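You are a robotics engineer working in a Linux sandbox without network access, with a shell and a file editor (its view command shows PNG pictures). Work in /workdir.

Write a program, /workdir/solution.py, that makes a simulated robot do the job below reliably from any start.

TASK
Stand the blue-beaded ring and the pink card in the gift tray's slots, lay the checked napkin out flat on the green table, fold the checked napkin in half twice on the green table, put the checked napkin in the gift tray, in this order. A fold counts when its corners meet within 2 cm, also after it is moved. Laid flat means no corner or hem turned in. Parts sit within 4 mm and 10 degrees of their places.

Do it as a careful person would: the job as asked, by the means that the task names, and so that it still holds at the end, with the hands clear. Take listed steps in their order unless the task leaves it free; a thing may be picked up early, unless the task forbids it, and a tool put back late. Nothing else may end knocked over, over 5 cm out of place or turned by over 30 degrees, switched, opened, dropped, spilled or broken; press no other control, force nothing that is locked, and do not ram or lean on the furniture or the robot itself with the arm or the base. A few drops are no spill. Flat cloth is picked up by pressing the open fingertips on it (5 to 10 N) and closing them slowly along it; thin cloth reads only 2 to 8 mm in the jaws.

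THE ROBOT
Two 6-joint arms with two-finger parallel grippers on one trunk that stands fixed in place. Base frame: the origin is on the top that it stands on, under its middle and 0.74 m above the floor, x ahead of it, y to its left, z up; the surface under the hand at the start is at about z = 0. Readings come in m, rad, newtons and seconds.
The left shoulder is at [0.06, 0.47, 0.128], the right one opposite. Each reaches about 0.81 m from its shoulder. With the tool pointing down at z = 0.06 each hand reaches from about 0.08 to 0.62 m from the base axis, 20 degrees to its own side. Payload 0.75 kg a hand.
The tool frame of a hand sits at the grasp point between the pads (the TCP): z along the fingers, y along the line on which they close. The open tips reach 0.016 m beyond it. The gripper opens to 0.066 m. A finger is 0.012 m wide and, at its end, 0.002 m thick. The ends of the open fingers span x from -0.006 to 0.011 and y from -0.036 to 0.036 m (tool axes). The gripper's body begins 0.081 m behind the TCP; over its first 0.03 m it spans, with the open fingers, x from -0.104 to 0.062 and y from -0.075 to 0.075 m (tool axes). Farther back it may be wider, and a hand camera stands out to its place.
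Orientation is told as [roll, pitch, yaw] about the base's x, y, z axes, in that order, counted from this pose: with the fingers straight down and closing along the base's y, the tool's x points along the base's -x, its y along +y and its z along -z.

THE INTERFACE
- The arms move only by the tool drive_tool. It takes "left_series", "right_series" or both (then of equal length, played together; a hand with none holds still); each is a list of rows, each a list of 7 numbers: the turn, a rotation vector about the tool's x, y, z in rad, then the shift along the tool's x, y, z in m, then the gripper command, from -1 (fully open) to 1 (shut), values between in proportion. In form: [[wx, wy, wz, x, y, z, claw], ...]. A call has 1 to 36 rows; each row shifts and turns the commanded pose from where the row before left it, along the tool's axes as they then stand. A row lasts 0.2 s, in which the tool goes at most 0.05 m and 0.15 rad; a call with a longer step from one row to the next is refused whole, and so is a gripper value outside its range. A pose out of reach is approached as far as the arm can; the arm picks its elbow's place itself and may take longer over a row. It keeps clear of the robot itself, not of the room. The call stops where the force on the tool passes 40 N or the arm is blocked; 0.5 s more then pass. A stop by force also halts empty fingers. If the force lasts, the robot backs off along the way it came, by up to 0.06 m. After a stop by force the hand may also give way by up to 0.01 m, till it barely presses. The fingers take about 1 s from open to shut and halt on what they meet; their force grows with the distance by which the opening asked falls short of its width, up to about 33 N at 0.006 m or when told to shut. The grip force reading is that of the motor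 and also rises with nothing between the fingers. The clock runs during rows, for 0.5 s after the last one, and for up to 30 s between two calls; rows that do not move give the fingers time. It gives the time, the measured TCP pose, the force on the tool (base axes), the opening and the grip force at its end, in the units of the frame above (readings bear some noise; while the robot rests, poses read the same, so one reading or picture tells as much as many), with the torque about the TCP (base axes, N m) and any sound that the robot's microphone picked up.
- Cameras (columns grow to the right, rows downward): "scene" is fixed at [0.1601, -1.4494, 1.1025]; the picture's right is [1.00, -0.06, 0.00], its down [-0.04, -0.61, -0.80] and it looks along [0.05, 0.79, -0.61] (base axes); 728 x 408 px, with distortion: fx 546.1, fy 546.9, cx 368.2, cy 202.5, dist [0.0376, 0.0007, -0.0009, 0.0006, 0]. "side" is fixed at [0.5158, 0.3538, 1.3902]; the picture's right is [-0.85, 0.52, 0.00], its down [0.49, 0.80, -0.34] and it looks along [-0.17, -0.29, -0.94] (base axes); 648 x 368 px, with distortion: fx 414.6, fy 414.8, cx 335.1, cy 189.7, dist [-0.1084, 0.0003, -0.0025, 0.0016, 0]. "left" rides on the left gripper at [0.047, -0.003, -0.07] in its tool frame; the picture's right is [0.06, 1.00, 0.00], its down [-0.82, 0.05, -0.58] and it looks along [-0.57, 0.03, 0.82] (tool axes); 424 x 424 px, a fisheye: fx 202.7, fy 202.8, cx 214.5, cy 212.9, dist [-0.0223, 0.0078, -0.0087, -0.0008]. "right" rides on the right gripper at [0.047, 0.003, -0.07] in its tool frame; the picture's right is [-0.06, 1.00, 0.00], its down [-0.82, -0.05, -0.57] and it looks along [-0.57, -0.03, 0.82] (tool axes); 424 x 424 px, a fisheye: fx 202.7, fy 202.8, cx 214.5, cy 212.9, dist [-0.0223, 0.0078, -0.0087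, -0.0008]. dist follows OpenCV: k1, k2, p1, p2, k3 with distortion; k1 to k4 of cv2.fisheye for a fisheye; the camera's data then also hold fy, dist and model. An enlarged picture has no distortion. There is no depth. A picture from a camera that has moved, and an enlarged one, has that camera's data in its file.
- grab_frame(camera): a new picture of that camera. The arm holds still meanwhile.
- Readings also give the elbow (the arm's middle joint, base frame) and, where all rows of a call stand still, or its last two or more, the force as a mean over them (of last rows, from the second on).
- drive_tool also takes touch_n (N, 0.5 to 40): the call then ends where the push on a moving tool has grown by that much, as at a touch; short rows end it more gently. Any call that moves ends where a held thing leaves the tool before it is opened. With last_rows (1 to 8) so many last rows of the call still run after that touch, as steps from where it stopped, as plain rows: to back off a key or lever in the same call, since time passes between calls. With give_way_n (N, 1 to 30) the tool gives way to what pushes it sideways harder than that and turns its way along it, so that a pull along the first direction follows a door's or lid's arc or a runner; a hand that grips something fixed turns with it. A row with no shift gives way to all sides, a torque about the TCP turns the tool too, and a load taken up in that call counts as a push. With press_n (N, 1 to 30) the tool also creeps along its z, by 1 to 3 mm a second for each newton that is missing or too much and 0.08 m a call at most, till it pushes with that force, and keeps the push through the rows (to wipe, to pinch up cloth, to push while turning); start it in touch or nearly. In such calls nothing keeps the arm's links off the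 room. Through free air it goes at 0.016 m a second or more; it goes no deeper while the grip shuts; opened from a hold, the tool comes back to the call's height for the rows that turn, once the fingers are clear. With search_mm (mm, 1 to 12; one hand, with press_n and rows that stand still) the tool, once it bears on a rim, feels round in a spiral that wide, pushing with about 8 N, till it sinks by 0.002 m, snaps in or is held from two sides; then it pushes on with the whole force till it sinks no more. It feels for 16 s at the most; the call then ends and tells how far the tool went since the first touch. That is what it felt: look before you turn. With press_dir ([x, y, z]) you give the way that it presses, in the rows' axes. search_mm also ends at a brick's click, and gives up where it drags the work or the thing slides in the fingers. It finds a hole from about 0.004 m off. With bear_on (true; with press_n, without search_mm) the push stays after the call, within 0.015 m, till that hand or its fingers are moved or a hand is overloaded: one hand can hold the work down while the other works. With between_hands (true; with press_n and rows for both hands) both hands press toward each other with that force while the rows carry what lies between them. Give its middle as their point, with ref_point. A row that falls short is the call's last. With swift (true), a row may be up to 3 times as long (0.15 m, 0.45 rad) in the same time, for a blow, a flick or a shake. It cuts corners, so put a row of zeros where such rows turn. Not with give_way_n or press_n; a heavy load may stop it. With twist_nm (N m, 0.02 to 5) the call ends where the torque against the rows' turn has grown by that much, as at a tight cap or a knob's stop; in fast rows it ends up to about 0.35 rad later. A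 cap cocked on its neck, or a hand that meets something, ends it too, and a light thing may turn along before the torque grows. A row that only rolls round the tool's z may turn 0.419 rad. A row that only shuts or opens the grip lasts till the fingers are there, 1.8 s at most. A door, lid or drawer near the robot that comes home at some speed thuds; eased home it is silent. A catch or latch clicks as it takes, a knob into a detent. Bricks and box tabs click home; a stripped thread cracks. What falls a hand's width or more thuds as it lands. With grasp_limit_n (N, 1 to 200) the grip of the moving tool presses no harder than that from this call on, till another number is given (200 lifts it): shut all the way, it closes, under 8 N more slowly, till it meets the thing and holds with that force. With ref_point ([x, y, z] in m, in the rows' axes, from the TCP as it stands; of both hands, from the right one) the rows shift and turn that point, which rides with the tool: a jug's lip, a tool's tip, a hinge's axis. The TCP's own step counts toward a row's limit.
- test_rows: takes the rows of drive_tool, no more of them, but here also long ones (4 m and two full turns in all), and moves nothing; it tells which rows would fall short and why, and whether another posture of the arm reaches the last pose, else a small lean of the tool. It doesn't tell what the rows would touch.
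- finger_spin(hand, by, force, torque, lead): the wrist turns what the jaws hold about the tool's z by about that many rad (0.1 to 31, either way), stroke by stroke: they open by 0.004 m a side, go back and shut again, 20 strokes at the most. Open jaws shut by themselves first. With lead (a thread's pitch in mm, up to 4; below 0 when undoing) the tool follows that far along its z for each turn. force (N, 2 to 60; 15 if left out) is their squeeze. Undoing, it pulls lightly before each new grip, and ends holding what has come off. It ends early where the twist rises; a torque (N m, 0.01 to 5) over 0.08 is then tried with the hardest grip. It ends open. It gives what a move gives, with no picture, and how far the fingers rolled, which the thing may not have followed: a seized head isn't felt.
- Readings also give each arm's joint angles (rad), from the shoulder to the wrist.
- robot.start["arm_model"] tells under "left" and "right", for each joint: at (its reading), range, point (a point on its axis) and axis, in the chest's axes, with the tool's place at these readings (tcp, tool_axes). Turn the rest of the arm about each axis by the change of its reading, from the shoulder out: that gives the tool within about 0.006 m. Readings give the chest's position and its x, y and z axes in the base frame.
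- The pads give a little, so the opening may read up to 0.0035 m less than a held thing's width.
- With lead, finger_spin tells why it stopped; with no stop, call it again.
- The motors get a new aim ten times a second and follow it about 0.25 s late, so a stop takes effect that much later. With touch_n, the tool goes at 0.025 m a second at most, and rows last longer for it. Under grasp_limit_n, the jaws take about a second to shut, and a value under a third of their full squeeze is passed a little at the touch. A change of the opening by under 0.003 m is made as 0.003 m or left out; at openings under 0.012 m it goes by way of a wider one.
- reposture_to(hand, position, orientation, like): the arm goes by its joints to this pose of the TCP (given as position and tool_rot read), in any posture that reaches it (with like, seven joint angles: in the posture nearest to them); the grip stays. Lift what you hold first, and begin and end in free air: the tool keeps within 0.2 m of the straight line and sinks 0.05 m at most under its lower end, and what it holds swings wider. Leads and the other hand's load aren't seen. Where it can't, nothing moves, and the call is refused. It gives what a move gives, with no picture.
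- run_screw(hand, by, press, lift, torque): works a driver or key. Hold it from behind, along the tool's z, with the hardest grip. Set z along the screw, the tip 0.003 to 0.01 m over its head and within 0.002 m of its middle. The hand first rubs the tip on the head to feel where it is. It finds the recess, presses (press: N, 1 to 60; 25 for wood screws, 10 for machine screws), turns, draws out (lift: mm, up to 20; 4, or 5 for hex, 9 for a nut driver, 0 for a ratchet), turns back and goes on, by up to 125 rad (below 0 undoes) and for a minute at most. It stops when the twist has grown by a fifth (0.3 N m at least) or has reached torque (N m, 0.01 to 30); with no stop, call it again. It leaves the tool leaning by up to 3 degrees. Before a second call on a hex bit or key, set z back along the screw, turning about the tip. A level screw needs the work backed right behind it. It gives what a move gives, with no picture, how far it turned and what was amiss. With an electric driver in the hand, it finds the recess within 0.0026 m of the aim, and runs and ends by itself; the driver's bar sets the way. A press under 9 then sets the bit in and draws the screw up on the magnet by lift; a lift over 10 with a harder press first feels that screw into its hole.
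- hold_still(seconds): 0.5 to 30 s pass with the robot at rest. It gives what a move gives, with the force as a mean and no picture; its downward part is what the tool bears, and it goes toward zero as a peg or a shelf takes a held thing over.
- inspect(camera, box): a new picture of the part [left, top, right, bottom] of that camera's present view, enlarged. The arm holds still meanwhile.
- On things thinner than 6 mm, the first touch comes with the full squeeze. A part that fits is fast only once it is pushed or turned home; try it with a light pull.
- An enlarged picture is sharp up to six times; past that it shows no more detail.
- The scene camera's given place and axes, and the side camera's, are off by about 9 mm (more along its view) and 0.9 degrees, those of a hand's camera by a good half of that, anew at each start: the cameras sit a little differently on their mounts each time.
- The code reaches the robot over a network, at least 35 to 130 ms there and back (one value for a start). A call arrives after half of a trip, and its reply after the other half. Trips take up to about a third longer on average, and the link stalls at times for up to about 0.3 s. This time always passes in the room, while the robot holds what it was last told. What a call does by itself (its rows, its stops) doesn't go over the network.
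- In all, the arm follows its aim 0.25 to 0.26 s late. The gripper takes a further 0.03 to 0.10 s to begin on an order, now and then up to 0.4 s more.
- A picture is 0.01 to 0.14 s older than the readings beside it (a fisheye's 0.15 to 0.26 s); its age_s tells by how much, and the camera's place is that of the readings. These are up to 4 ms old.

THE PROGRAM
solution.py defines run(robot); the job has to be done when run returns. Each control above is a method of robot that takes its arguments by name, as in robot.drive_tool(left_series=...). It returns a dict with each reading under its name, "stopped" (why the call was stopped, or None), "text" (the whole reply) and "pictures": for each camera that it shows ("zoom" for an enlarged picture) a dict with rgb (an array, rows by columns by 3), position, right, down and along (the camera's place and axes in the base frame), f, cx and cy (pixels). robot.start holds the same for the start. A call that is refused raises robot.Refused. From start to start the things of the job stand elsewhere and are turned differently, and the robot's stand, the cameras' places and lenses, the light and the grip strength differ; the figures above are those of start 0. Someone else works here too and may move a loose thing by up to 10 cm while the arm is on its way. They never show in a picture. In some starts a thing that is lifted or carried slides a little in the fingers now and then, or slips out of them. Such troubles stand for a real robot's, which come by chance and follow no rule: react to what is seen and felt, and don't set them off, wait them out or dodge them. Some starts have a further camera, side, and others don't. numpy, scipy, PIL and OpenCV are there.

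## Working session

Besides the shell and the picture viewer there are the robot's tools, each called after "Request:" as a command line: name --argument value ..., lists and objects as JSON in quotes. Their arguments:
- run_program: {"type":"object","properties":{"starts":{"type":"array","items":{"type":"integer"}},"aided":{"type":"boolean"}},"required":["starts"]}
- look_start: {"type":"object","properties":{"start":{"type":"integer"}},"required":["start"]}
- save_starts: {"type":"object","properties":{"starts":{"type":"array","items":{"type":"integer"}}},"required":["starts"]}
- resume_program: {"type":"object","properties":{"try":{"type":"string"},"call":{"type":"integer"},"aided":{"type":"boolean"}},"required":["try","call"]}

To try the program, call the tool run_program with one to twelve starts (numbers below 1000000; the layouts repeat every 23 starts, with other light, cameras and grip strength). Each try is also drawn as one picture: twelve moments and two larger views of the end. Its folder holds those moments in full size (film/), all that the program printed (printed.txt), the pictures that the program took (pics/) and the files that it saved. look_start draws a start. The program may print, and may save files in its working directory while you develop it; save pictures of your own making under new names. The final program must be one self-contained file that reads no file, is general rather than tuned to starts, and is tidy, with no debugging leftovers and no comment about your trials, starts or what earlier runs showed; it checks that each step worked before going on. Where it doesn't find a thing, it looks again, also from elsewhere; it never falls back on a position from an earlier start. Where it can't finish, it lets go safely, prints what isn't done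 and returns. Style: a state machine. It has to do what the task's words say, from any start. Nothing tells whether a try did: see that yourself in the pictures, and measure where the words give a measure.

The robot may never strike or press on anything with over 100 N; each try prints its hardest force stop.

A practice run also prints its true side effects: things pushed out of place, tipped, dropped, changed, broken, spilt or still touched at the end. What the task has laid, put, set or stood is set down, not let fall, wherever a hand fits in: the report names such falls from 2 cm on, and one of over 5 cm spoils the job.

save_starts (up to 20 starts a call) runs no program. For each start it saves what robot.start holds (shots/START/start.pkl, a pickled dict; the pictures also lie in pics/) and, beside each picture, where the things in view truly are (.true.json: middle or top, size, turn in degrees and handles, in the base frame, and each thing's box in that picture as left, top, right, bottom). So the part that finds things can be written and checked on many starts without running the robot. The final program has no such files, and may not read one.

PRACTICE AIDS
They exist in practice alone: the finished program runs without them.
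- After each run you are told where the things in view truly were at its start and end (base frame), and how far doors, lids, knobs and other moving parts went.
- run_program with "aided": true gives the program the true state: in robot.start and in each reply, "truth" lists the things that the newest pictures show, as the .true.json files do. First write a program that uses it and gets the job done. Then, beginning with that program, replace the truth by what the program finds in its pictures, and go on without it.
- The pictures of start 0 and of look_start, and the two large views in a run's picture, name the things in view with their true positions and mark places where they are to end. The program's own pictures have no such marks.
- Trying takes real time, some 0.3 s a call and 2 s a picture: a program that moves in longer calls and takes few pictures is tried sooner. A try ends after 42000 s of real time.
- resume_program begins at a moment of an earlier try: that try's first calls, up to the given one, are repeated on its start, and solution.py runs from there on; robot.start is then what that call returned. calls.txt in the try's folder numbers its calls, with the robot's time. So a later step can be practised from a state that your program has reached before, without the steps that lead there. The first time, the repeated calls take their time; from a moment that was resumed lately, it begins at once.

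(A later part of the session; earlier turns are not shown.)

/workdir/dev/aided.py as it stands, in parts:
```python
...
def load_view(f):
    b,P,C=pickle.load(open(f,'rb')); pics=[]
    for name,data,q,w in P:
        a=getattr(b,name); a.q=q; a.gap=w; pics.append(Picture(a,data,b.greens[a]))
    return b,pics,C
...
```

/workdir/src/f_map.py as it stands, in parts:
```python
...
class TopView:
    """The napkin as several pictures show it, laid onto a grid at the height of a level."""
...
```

```bash
cd /workdir; for f in dev/exp.py dev/job.py dev/lab.py dev/sum.py dev/aided.py dev/harness.py dev/drylab.py dev/fake.py dev/build.py solution.py; do echo "#### $f"; cat $f; done; cat /tmp/t_f2.py
```

```text
#### dev/exp.py
"""dev: capped runs with the truth deciding what is flat or folded"""
from job import *
import g_cloth, f_map
def true_folds(d):
    t=d.truth['checked napkin']; C=np.array(t['own_corners']); D=np.sort(norm(C[:,None]-C),1)
    if D.max()<0.0205: return 2
    if D[:,1].max()<0.02 and D[:,2].min()>0.3: return 1
    if D[:,1].min()>0.329 and t['lies_open']>=0.96: return 0
    return None
def sides(d):
    t=d.truth['checked napkin']; C=np.array(t['own_corners']); c=C.mean(0); o=np.argsort(np.arctan2(*(C-c)[:,1::-1].T))
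    return ' '.join('%d:%s'%(i,(C[i]*1e3).round().astype(int)) for i in o)
def gated(d,job,cap,gate=True,films=True):
    own=g_cloth.folds_of; log0=HOOK[0]
    def log(tag,*a):
        if tag=='napkin':
            log0(tag,a[0],(own(a[0].quad()),true_folds(d)))
            if d.truth['checked napkin']['lies_open']>0.8: print('     ',sides(d))
            return
        if tag=='centre': print(f' {d.n} centre',*[np.round(x,4) if not isinstance(x,Arm) else '' for x in a]); return
        if tag=='taut':
            log0(tag,*a)
            if films: film(d,'taut',('scene',),[0.42,0,0.2],0.27); print('     hang',sides(d))
            return
        if tag=='laid':
            if films: film(d,'laid',('scene',),[0.38,0,0.03],0.24); print(f' {d.n} laid',ntr(d)[1],sides(d))
            return
        log0(tag,*a)
    HOOK[0]=log
    if gate: i_job.folds_of=lambda top: true_folds(d)
    i_job.STATES['inspect_napkin']=State(job.visits['inspect_napkin']+cap,'inspect_napkin')
    i_job.STATES['flatten']=State(job.visits['flatten']+cap-1,'inspect_napkin')
def batch(variants,cap):
    def go(robot):
        v=variants[startno()]; V.update(v); d=begin(robot); print('variant',v)
        job=Job(d); d.body=job.body; hook(d,job); gated(d,job,cap)
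        finish=job.finish; job.finish=lambda:None; job.__dict__.pop('finish'); Job.finish,fin=(lambda s:None),Job.finish
        job.run()
        if job.visits['inspect_napkin']==0:
            print('RIGID FAILED',job.done); job.recover(Trouble('x'),False); job.room.boxes.pop('napkin',None); job.run('inspect_napkin')
        fin(job); report(d)
    return guarded(go)
#### dev/job.py
"""dev wrapper: the job with logging against the truth"""
from aided import *
import i_job
from i_job import *
NAMES={'cornered ring':'blue-beaded ring','ring':'blue-beaded ring','fallen ring':'blue-beaded ring','card':'pink card','stand':'card stand','block':'ring block','full stand':'card stand'}
def tr(d,n):
    t=d.truth.get(NAMES[n]); return '%s %s y%.0f t%.0f'%(n,(np.array(t['centre'])*1e3).round().astype(int),t['yaw'],t['tilt']) if t else ''
def ntr(d):
    t=d.truth.get('checked napkin')
    if not t or 'own_corners' not in t: return None,''
    C=np.array(t['own_corners']); D=norm(C[:,None]-C)*1e3
    s='open %.2f top %.0f'%(t['lies_open'],t['top_z']*1e3)
    if D.max()<60: s+=' worst %.0f '%D.max()+' '.join(str((c*1e3).round().astype(int)) for c in C[np.argsort(-C[:,2])])
    elif np.sort(D,1)[:,1].max()<50: s+=' pairs %.0f %.0f '%(np.sort(D,1)[:,1].min(),np.sort(D,1)[:,1].max())+' '.join(str((c*1e3).round().astype(int)) for c in C[np.lexsort((-C[:,2],C[:,1]>C[:,1].mean()))])
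    return C,s
def hook(d,job,verbose=1):
    b=job.body; cur=['ring']; store=[]; os.makedirs('v',exist_ok=True); last={}
    def dump(name,obj):
        b.robot=None; pickle.dump(obj,open(name,'wb')); b.robot=d
    def peek():
        if d.truth: d.inspect(camera='right',box=[150,150,270,270])
    import g_cloth
    if not hasattr(g_cloth,'ov0'): g_cloth.ov0=g_cloth.overview
    def ov(body,c):
        last['pics']=g_cloth.ov0(body,c); return last['pics']
    g_cloth.overview=ov
    def log(tag,*a):
        if tag=='state':
            print(f'{d.n} t{d.t:.0f} == {a[0]}')
            if a[0]!='inspect_napkin': dump(f'c{d.n:03d}.pkl',(d.n,d.start,d.truth,job,a[0]))
        elif tag=='trouble':
            import traceback; print('   at','<'.join(f'{f.name}:{f.lineno}' for f in traceback.extract_tb(a[0].__traceback__)[:0:-1]))
        elif tag=='fit':
            p,name,f,q,f0=a; cv2.imwrite(f'v/{d.n:03d}_{name.replace(" ","")}_{p.arm.name}.png',fitpic(p)[...,::-1])
            if name in NAMES: cur[0]=name
            dump(f'v/{d.n:03d}_fit.pkl',(b,name,p.arm.name,p.data,p.q,p.width,f0,f,dict(d.truth)))
            print(f' {d.n} fit {p.arm.name[0]} {name} {told(f,f0)} q{q:.2f}', '|',tr(d,cur[0]))
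        elif tag=='gripped': print(f' {d.n} gripped {a[0].gap} lean {np.degrees(np.arccos(min(1,-a[0].pose.R[2,2]))):.0f}')
        elif tag in('at','down'): print(f' {d.n} {tag}',told(a[1]))
        elif tag=='slot': peek(); print(f' {d.n} {a[1]}',told(a[2]),a[0].force.round(),'|',tr(d,cur[0]))
        elif tag=='any ring': print(f' {d.n} any ring',told(a[0]),round(a[1],2),'|',tr(d,'ring'))
        elif tag=='napkin':
            tv=a[0]; C,s=ntr(d); q,_,dev,cuts=tv.quad(); last['tv']=tv; last['C']=C; last['f']=f'v/{d.n:03d}_top.png'
            print(f' {d.n} NAP area {tv.area:.4f} dev {dev*1e3:.0f} sides',(norm(np.roll(q,-1,0)-q)*1e3).round().astype(int),'folds',a[1],'|',s,'cuts',(cuts*1e3).round().astype(int))
            cv2.imwrite(last['f'],draw(tv,C)); dump(f'v/{d.n:03d}_top.pkl',(b,[(p.arm.name,p.data,p.q,p.width) for p in last['pics']],C))
        elif tag in('hem','trail'):
            pts=[g.p for g in a[0].grips] if tag=='hem' else [p.p for p in a[0].values()]
            print(f' {d.n} {tag}','%.2f%s'%(a[0].merit,'L' if a[0].lengthwise else '') if tag=='hem' else [x.name for x in a[0]],*[(p[:2]*1e3).round().astype(int) for p in pts])
            cv2.imwrite(last['f'],draw(last['tv'],last['C'],pts))
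        elif tag=='press': last['press']=[((x.pose.p-P.p)*1e3).round(1).tolist() for x,P in a[0].items()]
        elif tag=='shut': last['shut']=[x.gap for x in a[0]]
        elif tag=='lifted': print(f' {d.n} pinch',last['press'],last.get('shut'),[x.gap for x in a[0]])
        elif tag in('cloth','slid'):
            if d.truth:
                if tag=='cloth' and a[0] in('ridge',): keep(d,a[0],b.zoom(b.left,at_height(b.right.pose.p+0.05*Y,0.01),0.045))
                else: film(d,a[0] if a else tag,('scene',),at_height(np.mean([x.pose.p for x in b.arms if x.pose.p[2]<0.15],0),0.02),0.16)
                C=ntr(d)[0]; print(f' {d.n}',tag,*a,*['%s %.4f'%((x.pose.p*1e3).round().astype(int),x.gap) for x in b.arms if x.pose.p[2]<0.15],'|',*[(c*1e3).round().astype(int) for c in C])
        elif tag=='taut': print(f' {d.n} span {a[0]:.3f} -> {a[1]:.3f}',[x.gap for x in b.arms])
        elif tag=='laid':
            if job.folds>0: peek(); print(f' {d.n} laid',ntr(d)[1])
        elif tag in('calibrated','tray'): print(' ',tag,*a)
    HOOK[0]=log
def report(d): print('END',int(d.t),'calls',d.n,*[tr(d,n) for n in('ring','card','stand','block')],ntr(d)[1])
def whole(robot):
    d=begin(robot); job=Job(d); d.body=job.body; hook(d,job); job.run(); report(d)
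def go_on(robot,path,state=None):
    d=begin(robot); d.n,d.start,T,job,st=pickle.load(open(path,'rb')); d.truth={**T,**d.truth}; d.body=job.body; job.body.robot=d
    hook(d,job); return d,job,state or st
#### dev/lab.py
"""dev: single cloth experiments from resumed moments"""
from exp import *
def old(robot,path):
    d,b,q=resume(robot,path)
    for a in b.arms: a.cargo=None; a.berth=0.008
    b.room.shoulders=[a.shoulder for a in b.arms]; b.room.frames={}; b.room.homes={}
    b.room.boxes['bed']=b.room.boxes.pop('gift tray')
    return d,b,q
def corners(d,cam='scene'):
    r=d.inspect(camera=cam,box=[200,60,520,340]) if cam=='scene' else d.inspect(camera=cam,box=[150,150,270,270])
    return np.array(d.truth['checked napkin']['own_corners'])
def mm(p): return str((np.asarray(p)*1e3).round().astype(int))
def lens(d,pairs):
    C=corners(d); return ' '.join('%.0f(z%.0f)'%(1e3*norm((C[i]-C[j])[:2]),1e3*max(C[i,2],C[j,2])) for i,j in pairs)
def down(b,poses,bite,force):
    b.travel({a:a.solve(hovering(a,poses[a],0.05)) if a in poses else a.parked for a in b.arms},widths=dict.fromkeys(poses,bite))
    b.move({a:shifted(p,0.01*Z) for a,p in poses.items()},step=0.025,rest=1,skip=['bed'])
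    b.move(poses,step=0.008,rest=1,free=False,skip=['bed']); b.bear_down(list(poses),force)
def rise(b,arms,by,step=0.004):
    for a in arms: a.push=np.zeros(3)
    b.move({a:shifted(a.aim,by*Z) for a in arms},step=step,free=False,skip=['bed'])
def two_layers(d,b,arm,x,y,across,bite,force,pairs,pace=0.006,shut=0.0,restore=True):
    pose=pinch_choices(b,arm,Grip(np.array([x,y,0]),across),[0])[0].pose
    s='x%.3f y%.3f bite %.3f F %d shut %.4f: '%(x,y,bite,force,shut)+lens(d,pairs)
    down(b,{arm:pose},bite,force); s+=' at '+mm(arm.pose.p)+' f%.0f'%arm.force[2]
    b.grip({arm:shut},pace=pace); s+=' | shut %.4f '%arm.gap+lens(d,pairs)
    rise(b,[arm],0.018); s+=' | %.4f'%arm.gap; rise(b,[arm],0.045,0.02); s+=' up %.4f '%arm.gap+lens(d,pairs)
    print(s)
    if restore:
        b.move({arm:shifted(pose,0.002*Z)},step=0.015,rest=1,free=False); b.bear_down([arm],5); b.grip({arm:OPEN},pace=0.01); rise(b,[arm],0.04,0.02)
def shot(d,tag,pic): keep(d,tag,pic)
def runno():
    import re; return int(re.search(r'runs/(\d+)_',os.getcwd()).group(1))
def close_look(d,b,arm,c,out,tag,r=0.05):
    eye=b.ranked(arm,[Pose(at_height(c+0.0*out,0.05),attitude(y,l)) for y in np.arange(-3,3,0.4) for l in(0,0.3,0.6)])[0]
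    b.travel(b.alone(arm,eye.q),widths={arm:OPEN}); keep(d,tag,b.zoom(arm,c-0.02*out,r))
def slide(b,arm,by,step=0.008): b.move({arm:shifted(arm.aim,by)},step=step,free=False,skip=['bed'])
_old=old
def old(robot,path):
    d,b,q=_old(robot,path)
    if type(robot).__name__=='Fake': robot.body=b; sys.stdout=sys.__stdout__
    return d,b,q
def runno():
    import re; return int(os.environ.get('RUN') or re.search(r'runs/(\d+)_',os.getcwd()).group(1))
def lean_of(pose): return np.arctan2(pose.R[:,2]@heading(yaw_of(pose.R)),-pose.R[2,2])
def shove(b,grips,goal,turn,force=4):
    mid=np.mean([g.p for g in grips.values()],0); best=[]
    for _,ch in compatible(b,{a:pinch_choices(b,a,g,[0])[:10] for a,g in grips.items()})[:12]:
        ends={a:level_choices(b,a,at_height(goal+rot(turn*Z)@(grips[a].p-mid),TOUCH),[yaw_of(c.pose.R)+turn],[0.0]) for a,c in ch.items()}
        for _,e in compatible(b,ends)[:2]:
            paths={a:[Pose(at_height(mid+t*(goal-mid)+rot(t*turn*Z)@(grips[a].p-mid),TOUCH),attitude(yaw_of(c.pose.R)+t*turn,lean_of(c.pose)*(1-t)+t*lean_of(e[a].pose))) for t in np.linspace(0,1,7)[1:]] for a,c in ch.items()}
            try: b.plan(paths,{a:c.q for a,c in ch.items()})
            except NoWay: continue
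            down(b,{a:c.pose for a,c in ch.items()},0.048,force)
            dz={a:a.aim.p[2]-TOUCH for a in ch}
            b.follow({a:[shifted(p,dz[a]*Z) for p in P] for a,P in paths.items()},step=0.012,free=False); return
    raise NoWay('shove')
def old_job(robot,path,folds,facing):
    d,b,q=old(robot,path); job=Job.__new__(Job); job.__dict__.update(body=b,room=b.room,left=b.left,right=b.right,visits=Counter(),done=3,unsure=set(),napkin=BENCH,top=None,folds=folds,facing=facing,used=[],tugs=0)
    job.note_tray(np.array([0.33,-0.33,0.0])); hook(d,job)
    if type(robot).__name__=='Fake': fake_tops(job)
    return d,b,job
class FakeTop(TopView):
    def __init__(s,c,yaw,size): s.c=rectangle(c,yaw,size,0.002); s.middle=s.c.mean(0); s.outline=s.c; s.area=np.prod(size)
    def quad(s): return Quad(s.c,norm(np.roll(s.c,-1,0)-s.c),0.002,np.zeros(4))
def fake_tops(job):
    HOOK[0]=lambda tag,*a: print(tag,*[x for x in a if isinstance(x,(str,Exception))]) if tag in('state','trouble') else None
    def see(b,near):
        if job.visits['stow_napkin']: return FakeTop(job.room.boxes['bed'].centre,0,(0.17,0.17))
        return FakeTop(near,bearing(job.facing),(0.17 if job.folds else 0.34,0.34 if job.folds<2 else 0.17))
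    i_job.see_napkin=see; i_job.find_tray=lambda b,t:t
#### dev/sum.py
import sys,re,glob
for f in sorted(glob.glob('/workdir/runs/%s_start*/out.txt'%sys.argv[1]),key=lambda f:int(re.search(r'start(\d+)',f).group(1))):
    s=re.search(r'start(\d+)',f).group(1)
    if sys.argv[2:] and s not in sys.argv[2:]: continue
    out=[]; last=None; rep=0
    for l in open(f):
        l=l.strip(); m=None
        if l.startswith('variant'): out.append(l[8:])
        elif m:=re.match(r'(\d+) NAP area (\S+) dev (\d+) sides \[(.*?)\] folds (.*?) \| open (\S+) top (\d+)(?: (pairs \d+ \d+|worst \d+))?',l):
            o=float(m[6]); sd=sorted(map(int,m[4].split()))
            out.append('\n   %s:%d%%'%(m[1],o*100)+(' d%s s%d-%d t%s'%(m[3],sd[0],sd[-1],m[7]) if o>0.85 or m[8] else '')+(' '+m[8] if m[8] else '')+('' if m[5] in('(None, None)','None') else ' F'+m[5].replace(' ','')))
        elif m:=re.match(r'\d+ hem (\S+)',l): out.append('H'+m[1])
        elif re.match(r'\d+ trail',l): out.append('T')
        elif m:=re.match(r'\d+ span 0\.(\d+) -> 0\.(\d+)',l): out.append(m[1]+'>'+m[2])
        elif re.match(r'[a-z_ ]+: ',l) or l.startswith(('FAIL','RIGID','Not done','All done')):
            l=l.replace('; the commanded pose is now the measured one','')[:70]
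            if l!=last: out.append('['+l+']')
            last=l
    print('##',s,' '.join(out).replace(' \n   ',' | '))
#### dev/aided.py
from harness import *
from e_body import *
def room_from_truth(b,d):
    for k in ('blue-beaded ring','pink card','ring block','card stand','gift tray'):
        t=d.truth.get(k)
        if t: b.room.boxes[k]=Box(np.array(t['centre']),np.radians(t['yaw']),t['size'][:2],t['foot_top_z'][1])
def boot(robot):
    d=begin(robot); b=d.body=Body(d)
    fake=type(robot).__name__=='Fake'
    if fake: robot.body=b; sys.stdout=sys.__stdout__
    for a in b.arms: b.synchronise(a)
    pics=survey(b)
    if fake:
        t=d.truth['green table_top']['top']; table=np.array([0,0.745,t[1]+0.62,0.08,0.62-t[1]]); tray=np.r_[d.truth['gift tray']['centre'][:2],0]; m=0
    else:
        tray=guess_tray(pics); table,tray,m=calibrate(b.arms,pics,tray)
    for a in b.arms: b.greens[a]=np.median([p.green for p in pics if p.arm is a],0)
    b.room.table=table; room_from_truth(b,d)
    print(table,tray,m)
    return d,b,pics,tray
def nap(d,tag=''):
    t=d.truth['checked napkin']; print(tag,'t',d.t,'call',d.n,'real',round(time.time()-d.t0),t.get('own_corners'),t.get('lies_open'),t.get('top_z'))
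    return np.array(t['own_corners']),np.array(t['centre'])
from g_cloth import *
def draw(tv,truth=None,marks=(),crop=0.27):
    im=np.clip(tv.rgb*[140,160,125],0,255).astype(np.uint8)[...,::-1]; im=cv2.resize(im,None,fx=2,fy=2)
    u=lambda p: tuple(int(round(v)) for v in tv.cells(p)*2+0.5)
    if tv.area:
        o=tv.outline
        for p in o[::2]: cv2.circle(im,u(p),0,(0,255,255),-1)
        for c in tv.corners():
            col=(0,0,255) if c.true>0.45 else (0,0,0); cv2.line(im,u(c.p),u(c.p+0.02*c.outward),col,2)
            cv2.putText(im,str(int(np.degrees(c.angle))),u(c.p+0.025*c.outward),0,0.4,col,1)
        for k,h in enumerate(tv.hems()[:3]):
            col=[(0,128,255),(0,200,0),(200,200,0)][k]
            for g in h.grips: cv2.line(im,u(g.p-BITE/2*heading(g.across)),u(g.p+BITE/2*heading(g.across)),col,2 if k==0 else 1)
            cv2.putText(im,'%.2f'%h.merit,u((h.grips[0].p+h.grips[1].p)/2),0,0.55,(0,0,0),2); cv2.line(im,u(h.grips[0].p),u(h.grips[1].p),col,1)
        mid=u((o.min(0)+o.max(0))/2)
    else: mid=(im.shape[1]//2,im.shape[0]//2)
    for i,p in enumerate([] if truth is None else truth): cv2.circle(im,u(p),5,(255,0,255),1); cv2.putText(im,str(i),u(p),0,0.45,(255,0,255),1)
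    for p in marks: cv2.drawMarker(im,u(p),(0,140,255),0,12,2)
    h=int(crop*1000); return cv2.getRectSubPix(im,(2*h,2*h),mid)[::-1,::-1].copy() if 0 else cv2.getRectSubPix(im,(2*h,2*h),mid)

def logged(d,b,tag,pics,marks=(),**k):
    tv=TopView(pics,b.room,**k); C,c=nap(d,tag) if 'own_corners' in d.truth['checked napkin'] else (None,None)
    os.makedirs('v',exist_ok=True); cv2.imwrite(f'v/{d.n:03d}_{tag}_top.png',draw(tv,C,marks))
    b.robot=None; pickle.dump((b,[(p.arm.name,p.data,p.q,p.width) for p in pics],C),open(f'v/{d.n:03d}_{tag}.pkl','wb')); b.robot=d
    return tv
def load_view(f):
    b,P,C=pickle.load(open(f,'rb')); pics=[]
    for name,data,q,w in P:
        a=getattr(b,name); a.q=q; a.gap=w; pics.append(Picture(a,data,b.greens[a]))
    return b,pics,C
def guarded(go):
    def run(robot):
        try: go(robot)
        except Exception:
            import traceback; e=sys.exc_info(); print('FAIL',repr(e[1])[:200],'<'.join(f'{f.name}:{f.lineno}' for f in traceback.extract_tb(e[2])[:0:-1]))
    return run
def startno():
    import re; m=re.search(r'start(\d+)',os.getcwd()); return int(m.group(1)) if m else 0

def shots(d,b,tray):
    """close pictures of ring, card and slots"""
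    L,R=b.arms; out=[]
    ring,card=(d.truth[k] for k in('blue-beaded ring','pink card'))
    navy=at_height(tray,0.035)+0.1225*heading(tray[2])+0.0575*heading(tray[2]+np.pi/2); pink=navy-0.115*heading(tray[2]+np.pi/2)
    for t,turn,slot,ryaw in((ring,0,navy,0),(ring,np.pi/2,navy,1.5),(card,np.pi/2,pink,0),(card,0,pink,1.5)):
        p=at_height(t['centre'],0.125); yaw=np.radians(t['yaw'])+turn
        cl=b.ranked(L,[L.upright(p,yaw+h) for h in(0,np.pi)]); cr=b.ranked(R,[R.upright(slot+0.06*Z,ryaw)])
        if not cl: continue
        b.travel({L:cl[0].q,R:cr[0].q})
        for a,q,r in((L,np.array(t['centre']),0.07),(R,slot,0.065)):
            z=b.zoom(a,q,r); out.append((a.name,t['name'],z.data,z.q,z.width)); keep(d,'shot',z)
    b.robot=None; pickle.dump((b,out,d.truth,tray),open('shots.pkl','wb')); b.robot=d

def fitpic(p,frame=None,size=300):
    im=p.data['rgb'].copy(); e,m=refine.last
    for u,k in zip(e.pixels,m): cv2.circle(im,tuple(np.round(u).astype(int).tolist()),2,(0,255,0) if abs(k)<0.0007 else (255,0,0),-1)
    return im
def told(f,g=None):
    if g is not None: f=compose(inverse(g),f)
    return '%s %s'%((f.p*1e3).round(1),np.degrees(rotvec(f.R)).round(1))
#### dev/harness.py
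import sys,os,time,pickle,glob
sys.path.insert(0,'/workdir/src')
import numpy as np
np.set_printoptions(precision=4,suppress=True,linewidth=200)
class Dev:
    """logs calls; keeps the newest truth"""
    def __init__(s,robot,base=0):
        s._r=robot; s.start=robot.start; s.Refused=robot.Refused; s.n=base; s.truth={}; s.body=None; s.moves=[]; s.t=robot.start.get('t',0); s.t0=time.time()
        s._truth(robot.start)
    def _truth(s,r):
        for t in r.get('truth') or []: s.truth[t['name']+('_top' if 'top' in t else '')]=t
    def __getattr__(s,name):
        f=getattr(s._r,name)
        def call(**k):
            r=f(**k); s.n+=1; s._truth(r); s.t=r.get('t',s.t)
            if 'text' in r and name not in('grab_frame','inspect'):
                std=('t','position','tool_rot','force','moment','grip_width','gripper_force','joint angles','elbow','chest position','chest axes','mean force','stops so far','hardest press of base, trunk or arm so far')
                ex=[l for l in r['text'].split('\n') if l and l.split(':')[0].replace('left_','').replace('right_','') not in std and 'joints allow' not in l]
                if ex: print('   !!',s.n,ex)
            return r
        return call
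    def save(s,name,obj):
        b=s.body; b.robot=None
        pickle.dump((s.n,s.start,s.truth,b,obj),open(name+'.pkl','wb')); b.robot=s
        print('CHECKPOINT',name,'call',s.n,'t',s.t,'real',round(time.time()-s.t0))
def begin(robot):
    sys.stdout=open('out.txt','w',buffering=1)
    return Dev(robot)
def resume(robot,path):
    d=begin(robot); d.n,d.start,T,d.body,obj=pickle.load(open(path,'rb')); d.truth={**T,**d.truth}; d.body.robot=d
    return d,d.body,obj
def film(d,tag,cams=('side','scene'),at=None,half=0.25):
    import cv2
    from cam import Cam
    for c in cams:
        if c not in d.start['pictures']: continue
        C=Cam(d.start['pictures'][c]); at=np.array([0.35,0.05,0.1] if at is None else at); u=C.proj(at); h=C.f[0]*half/np.linalg.norm(at-C.p); H,W=C.rgb.shape[:2]
        box=[int(max(0,u[0]-h*1.2)),int(max(0,u[1]-h)),int(min(W,u[0]+h*1.2)),int(min(H,u[1]+h))]
        im=d.inspect(camera=c,box=box)['pictures']['zoom']['rgb']
        os.makedirs('v',exist_ok=True); cv2.imwrite(f'v/{d.n:03d}_{tag}_{c}.png',im[...,::-1])
def keep(d,tag,pic):
    import cv2
    os.makedirs('v',exist_ok=True); cv2.imwrite(f'v/{d.n:03d}_{tag}_{pic.arm.name}.png',pic.data['rgb'][...,::-1])
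#### dev/drylab.py
import sys,os; sys.path[:0]=['/workdir','/workdir/dev','/workdir/src']
os.environ['RUN']=sys.argv[1]; os.makedirs('/tmp/dry',exist_ok=True); os.chdir('/tmp/dry')
from fake import *
import solution
r=Fake(int(sys.argv[2]) if sys.argv[2:] else 6); r.start['truth']=[]; solution.run(r); print('robot time',r.t)
#### dev/fake.py
"""a kinematic stand-in for the robot: checks that plans run"""
import sys,pickle,json,glob
sys.path[:0]=['/workdir/src','/workdir/dev']
from e_body import *
class Fake:
    class Refused(Exception): pass
    def __init__(s,k):
        s.start=pickle.load(open(f'/workdir/shots/{k}/start.pkl','rb')); s.t=0
        T={}
        for f in glob.glob(f'/workdir/shots/{k}/**/*.true.json',recursive=True):
            j=json.load(open(f)); j=j if isinstance(j,list) else j.get('things',j)
            for t in j: T[t['name']+('_top' if 'top' in t else '')]=t
        s.start['truth']=list(T.values())
        s.arms={n:Arm(s.start,n) for n in('left','right')}; s.q={n:a.q for n,a in s.arms.items()}; s.cmd={n:a.reading for n,a in s.arms.items()}; s.w={n:OPEN for n in s.arms}
        s.body=None
    def reply(s,**k):
        r=dict(stopped=None,text='',t=s.t,pictures={},**k)
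        for n,a in s.arms.items():
            q=s.q[n]
            if s.body: q=getattr(s.body,n).goal
            p,R=a.chain(q)[0]
            r[n+'_position']=list(p-R@TIP); r[n+'_tool_rot']=list(Rotation.from_matrix(R@DOWN).as_euler('xyz')); r[n+'_joint angles']=list(np.insert(q,2,0)); r[n+'_grip_width']=max(s.w[n],0.003); r[n+'_force']=[0,0,0]
        return r
    def drive_tool(s,**k):
        for n,a in s.arms.items():
            for r in k.get(n+'_series',[]):
                r=np.array(r); assert norm(r[:3])<=0.15 and norm(r[3:6])<=0.05 and abs(r[6])<=1,r
                s.w[n]=(1-r[6])/2*OPEN
        s.t+=0.6+0.2*max(len(v) for n,v in k.items() if n.endswith('series'))
        return s.reply()
    def reposture_to(s,**k): return s.reply()
    def hold_still(s,seconds): s.t+=seconds; return s.reply()
    def grab_frame(s,camera):
        r=s.reply(); r['pictures'][camera]=s.start['pictures'][camera]; return r
    def inspect(s,camera,box):
        r=s.reply(); r['pictures']['zoom']=s.start['pictures'][camera]; return r
#### dev/build.py
"""concatenate src into a single file"""
import re,sys
order='a_head b_arm c_picture d_calib e_body f_things f_map g_cloth h_parts i_job'.split()
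out=[]
for name in order:
    lines=open(f'/workdir/src/{name}.py').read().split('\n'); skip=None; kept=[]
    for l in lines:
        ind=len(l)-len(l.lstrip())
        if skip is not None:
            if l.strip()=='' or ind>skip: continue
            skip=None
        if re.match(r'from [a-z]_\w+ import \*',l) or l.strip().startswith('LOG('): continue
        if l.rstrip().endswith('# dev'):
            if l.strip().startswith('def '): skip=ind
            continue
        kept.append(l.rstrip())
    out.append('\n'.join(kept).strip('\n'))
text='\n\n\n'.join(out)+'\n'
text=re.sub(r'\n{4,}','\n\n\n',text)
assert 'LOG' not in text and '# dev' not in text
compile(text,'solution.py','exec')
open(sys.argv[1] if len(sys.argv)>1 else '/workdir/solution.py','w').write(text)
print(len(text.split('\n')),'lines')
#### solution.py
import sys; sys.path.insert(0,'/workdir/dev')
from lab import *
@guarded
def run(robot):
    d,b,job=old_job(robot,'/workdir/runs/012_start6/fold0.pkl',1,X)
    if type(robot).__name__!='Fake': gated(d,job,6,gate=False)
    i_job.folds_of=lambda top: job.folds
    i_job.STATES['flatten']=State(0,'inspect_napkin'); Job.finish=lambda s:None
    for s in('second_fold','stow_napkin'): i_job.STATES[s]=State(1,None)
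    job.run('inspect_napkin'); report(d)
import sys; sys.path[:0]=['/workdir','/workdir/dev','/workdir/src']
from job import *
import re,g_cloth
from multiprocessing import Pool
def one(a):
    s,n,o=a
    b,pics,C=load_view(f'/workdir/runs/032_start{s}/v/{n:03d}_top.pkl'); tv=TopView(pics,b.room); out=[]; t=time.time()
    for h in tv.hems()[:10]:
        if h.merit<0.45: break
        why=Counter(); nopt=[0]
        def first_lay(options):
            nopt[0]=len(options)
            for _,arguments in sorted(options,key=lambda o:o[0])[:14]:
                try: return Lay(*arguments)
                except NoWay as e:
                    m=re.findall(r'\[([-\d., ]+)\]',str(e)); why['lay' if not m else 'z%.1f'%float(m[0].split(',')[2])]+=1
        g_cloth.first_lay=first_lay
        lay=plan_spread(b,h,tv.middle)
        out.append('%.2f%s%d:%s'%(h.merit,'L' if h.lengthwise else 'x',1e3*norm(h.grips[0].p-h.grips[1].p),('NEAT' if lay.neat else 'OK') if lay else 'n%d%s'%(nopt[0],''.join('%s*%d'%kv for kv in why.items()))))
        if lay: break
    q=tv.quad()
    return f'{s} {n} {o} '+' '.join(out)+' %.0fs'%(time.time()-t)+(' | dev %.0f sides %s cuts %s F%s'%(q.strays*1e3,(q.sides*1e3).round(),(q.cuts*1e3).round(),folds_of(q)) if float(o)>0.92 else '')
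jobs=[]
for s in (23,27,32,34,36,37,39,41,43,44,45):
    first=True
    for l in open(f'/workdir/runs/032_start{s}/out.txt'):
        m=re.match(r' (\d+) NAP area (\S+).*open (\S+)',l)
        if not m: continue
        if first: first=False; continue
        jobs.append((s,int(m[1]),m[3]))
if __name__=='__main__':
    for r in Pool(2).imap(one,jobs): print(r)
```

```bash
cd /workdir; cat > /tmp/t_41.py <<'E'
import sys; sys.path[:0]=['/workdir','/workdir/dev','/workdir/src']
from job import *
import re,g_cloth,glob
f=sorted(glob.glob('/workdir/runs/032_start41/v/*_top.pkl'))[3]
b,pics,C=load_view(f); tv=TopView(pics,b.room)
for k,v in b.room.boxes.items(): print(k,v)
print(b.room.table)
E
python /tmp/t_41.py; grep -n "==\|trouble\|: " runs/032_start41/out.txt | head -40; python dev/sum.py 032
```

```text
mast Box(centre=array([-0.02, -0.  , -0.  ]), yaw=0.0, size=(0.09, 0.045), top=1.0)
mast's foot Box(centre=array([0., 0., 0.]), yaw=0.0, size=(0.1, 0.1), top=0.1)
bed Box(centre=array([ 0.3085, -0.3811,  0.    ]), yaw=np.float64(-0.007107637567773361), size=(0.24, 0.24), top=0.005)
slots Box(centre=array([ 0.456 , -0.3821,  0.    ]), yaw=np.float64(-0.007107637567773361), size=(0.055, 0.25), top=0.031)
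near rim Box(centre=array([ 0.186 , -0.3802,  0.    ]), yaw=np.float64(-0.007107637567773361), size=(0.005, 0.25), top=0.031)
left rim Box(centre=array([ 0.3344, -0.2587,  0.    ]), yaw=np.float64(-0.007107637567773361), size=(0.3, 0.005), top=0.031)
right rim Box(centre=array([ 0.3326, -0.5037,  0.    ]), yaw=np.float64(-0.007107637567773361), size=(0.3, 0.005), top=0.031)
block Box(centre=array([0.216, 0.226, 0.   ]), yaw=np.float64(1.5707963267948966), size=(0.099, 0.037), top=np.float64(0.03))
ring Box(centre=array([ 0.453 , -0.3249,  0.    ]), yaw=np.float64(-1.5791266475912058), size=(0.088, 0.058), top=np.float64(0.08899174810477518))
stand Box(centre=array([ 0.2612, -0.0612,  0.    ]), yaw=np.float64(0.008416362742699326), size=(0.099, 0.031), top=0.026)
card Box(centre=array([ 0.4524, -0.4451,  0.    ]), yaw=np.float64(1.5583232308565407), size=(0.078, 0.01), top=0.073)
[-0.0123  0.7478  0.5845  0.0795  0.672 ]
1:variant {'overshoot': 0.02}
2:0 t0 == survey
4:26 t33 == ring
6:ring: the ring is not where it was
8:30 t62 == ring
11:ring: no free way for the arms
13:37 t74 == ring
23:57 t143 == ring
37:80 t176 == card
46:101 t216 == card
57:card: the card is not in its slot
59:125 t256 == card
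62:card: the card is nowhere to be seen
64:154 t340 == card
66:card: the card is nowhere to be seen
68:179 t417 == card
76:card: the card is nowhere to be seen
78:222 t517 == card
81:card: the card is nowhere to be seen
83:250 t602 == card
85:card: the card is nowhere to be seen
87:275 t680 == card
89:card: the card is nowhere to be seen
91:300 t759 == card
93:card: the card is nowhere to be seen
95:325 t835 == card
97:card: the card is nowhere to be seen
100:350 t910 == inspect_napkin
102:353 t914 == flatten
105:363 t944 == inspect_napkin
107:369 t950 == flatten
109:   !! 376 ['stopped in row 5 (left hand): the held thing left the tool; the commanded pose is now the measured one']
110:flatten: stopped in row 5 (left hand): the held thing left the tool; the commanded pose is now the measured one
112:379 t972 == inspect_napkin
114:382 t976 == flatten
117:392 t1009 == inspect_napkin
119:398 t1016 == flatten
122:408 t1048 == inspect_napkin
124:414 t1055 == flatten
127:425 t1091 == inspect_napkin
## 23 {'overshoot': 0.0, 'stretch': 0.5} | 135:25% T | 152:48% H1.08 295>353 | 178:55% H1.05 123>153 | 201:62% H2.38 321>335 | 223:91% d24 s301-342 t28 H2.21 301>328 | 248:95% d13 s330-345 t17 H2.3 316>333 | 269:93% d10 s303-348 t19 H2.39 326>337 | 291:100% d3 s345-348 t7 F(0,0) 321>323 | 309:51% d4 s174-350 t15 pairs 6 8 F(1,1) 138>140 | 327:33% T | 344:28% T [Not done: lay the napkin out flat; fold the napkin twice; put the napk]
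## 27 {'overshoot': 0.0} [card: no free way to carry the full stand] [while letting go: no free way to carry the full stand] [while letting go: no way through [[0.26, 0.36, 0.12]]] [clear_table: no way through [[0.18, 0.29, 0.05]]] [while letting go: no way through [[0.18, 0.29, 0.05]]] | 166:22% T | 183:31% T | 200:30% T | 217:35% T | 233:26% T | 250:30% T | 267:34% H0.87 [flatten: a pinch came up empty] | 283:36% T | 299:35% H0.86 282>342 | 324:56% H1.46 248>262 | 346:71% [Not done: lay the napkin out flat; fold the napkin twice; put the napk]
## 30 {'overshoot': 0.02} [card: the grasp of the full stand missed] [card: the card's slot is not where it was] [card: the card is not in its slot] [card: the card is nowhere to be seen] [RIGID FAILED 1] [inspect_napkin: no free way for the arms] [while letting go: no free way for the arms] [Not done: stand the card in its slot; lay the napkin out flat; fold th]
## 32 {'overshoot': 0.0, 'stretch': 0.5} | 123:23% T | 139:44% H1.02 121>125 | 159:78% H1.8 283>336 | 185:92% d26 s307-347 t30 H2.2 [flatten: a pinch came up empty] [while letting go: no way through [[0.18, -0.14, 0.04]]] | 203:92% d23 s312-340 t28 H2.19 312>325 | 224:88% d5 s306-344 t23 H1.95 288>301 | 246:82% H1.93 280>296 | 268:90% d13 s305-349 t17 H1.75 300>306 | 289:87% d12 s263-351 t30 H1.77 295>298 [flatten: the hands can't lay the napkin down there] | 308:34% H1.73 317>376 | 333:47% [Not done: lay the napkin out flat; fold the napkin twice; put the napk]
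## 34 {'overshoot': 0.0} | 143:21% T | 159:32% H0.9 159>203 | 183:65% H1.47 213>230 | 204:69% H2.14 318>320 | 225:98% d7 s340-352 t13 F(0,0) 320>322 | 243:49% d9 s162-350 t29 pairs 7 16 F(1,1) 134>136 | 260:32% H1.01 119>138 | 280:63% H1.25 293>298 | 301:88% d13 s311-346 t20 H1.78 288>306 | 323:93% d13 s331-347 t15 H1.79 311>313 | 344:86% d5 s296-350 t18 H1.8 276>293 [Not done: lay the napkin out flat; fold the napkin twice; put the napk]
## 36 {'overshoot': 0.0} | 111:21% T | 128:40% T | 145:46% H1.21 168>196 | 169:68% H1.7 231>242 [flatten: the hands can't lay the napkin down there] | 186:24% d14 s100-304 t45 pairs 39 42 T | 202:33% H1.01 196>212 | 225:52% H1.59 265>285 | 245:28% T | 261:43% H0.81 [flatten: stopped in row 6 (left hand): the held thing left the tool] | 281:42% T | 297:37% [Not done: lay the napkin out flat; fold the napkin twice; put the napk]
## 37 {'overshoot': 0.02} | 137:21% T | 154:35% T [flatten: a pinch came up empty] | 166:36% T | 183:33% H1.15 271>330 | 208:52% T | 225:38% H0.76 131>136 | 246:73% H2.33 316>318 | 268:98% d11 s339-345 t9 F(0,None) H2.12 311>313 | 290:92% d22 s318-346 t29 H2.13 306>308 | 311:87% d14 s283-341 t30 H2.01 288>308 | 334:96% d14 s328-351 t19 [Not done: lay the napkin out flat; fold the napkin twice; put the napk]
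## 39 {'overshoot': 0.0} [stand_back: the stand is not back in its place] [RIGID FAILED 2] | 160:24% T | 173:47% H1.1 172>186 | 195:77% H1.79 305>307 | 216:98% d10 s335-343 t30 F(0,None) H2.25 317>319 | 237:89% d12 s308-342 t30 H1.95 283>286 | 260:94% d17 s322-346 t34 H2.17 322>324 | 280:88% d12 s306-343 t32 H1.48 301>303 | 300:81% H1.88 298>339 | 325:81% H1.76 289>307 [flatten: the hands can't lay the napkin down there] | 345:23% d34 s60-344 t40 pairs 11 26 T | 358:31% [while letting go: the stand is not back in its place] [Not done: lay the napkin out flat; fold the napkin twice; put the napk]
## 41 {'overshoot': 0.02} [ring: the ring is not where it was] [ring: no free way for the arms] [card: the card is not in its slot] [card: the card is nowhere to be seen] [RIGID FAILED 1] | 353:28% T | 369:37% T [flatten: stopped in row 5 (left hand): the held thing left the tool] | 382:36% T | 398:32% T | 414:30% T | 431:39% H1.02 282>341 | 456:63% H2.06 293>327 | 477:96% d5 s317-348 t30 H2.17 321>323 | 496:95% d5 s323-347 t28 F(0,None) H2.39 321>323 | 515:96% d7 s335-344 t29 F(0,0) 312>314 | 533:49% d62 s104-367 t33 pairs 17 23 H1.61 305>307 [while letting go: the stand is nowhere to be seen] [Not done: lay the napkin out flat; fold the napkin twice; put the napk]
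## 43 {'overshoot': 0.02} [card: the full stand is not where it was] | 171:26% T | 187:37% H1.29 271>316 | 209:69% H2.2 280>298 [flatten: the hands can't lay the napkin down there] | 228:28% T | 244:40% H1.18 137>153 | 264:77% H2.29 319>321 | 284:89% d18 s302-346 t30 H2.09 298>317 | 306:97% d14 s319-351 t17 H2.37 323>325 | 326:86% d7 s303-344 t33 H2.03 283>287 | 346:93% d22 s299-354 t23 H2.06 316>318 | 365:93% d20 s330-347 t23 [Not done: lay the napkin out flat; fold the napkin twice; put the napk]
## 44 {'overshoot': 0.0, 'stretch': 0.5} | 142:25% T | 159:28% T | 176:28% T | 193:27% T | 210:33% H1.52 212>241 | 235:62% H2.04 [flatten: a pinch came up empty] | 253:63% H1.32 309>324 | 277:91% d9 s293-348 t24 H2.21 319>333 | 299:87% d9 s302-348 t13 H2.04 289>300 | 321:97% d15 s335-349 t12 H1.91 307>318 | 345:97% d17 s337-344 t13 [Not done: lay the napkin out flat; fold the napkin twice; put the napk]
## 45 {'overshoot': 0.0, 'stretch': 0.5} | 151:22% T [flatten: stopped in row 4 (left hand): the held thing left the tool] | 164:23% T | 181:27% T | 198:32% H1.48 225>231 | 218:41% H1.01 227>253 [flatten: the hands can't lay the napkin down there] | 239:22% T | 256:28% T | 272:34% H1.45 278>297 | 295:78% H1.93 287>291 | 316:88% d7 s311-341 t26 H1.65 280>283 | 337:83% [Not done: lay the napkin out flat; fold the napkin twice; put the napk]
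```

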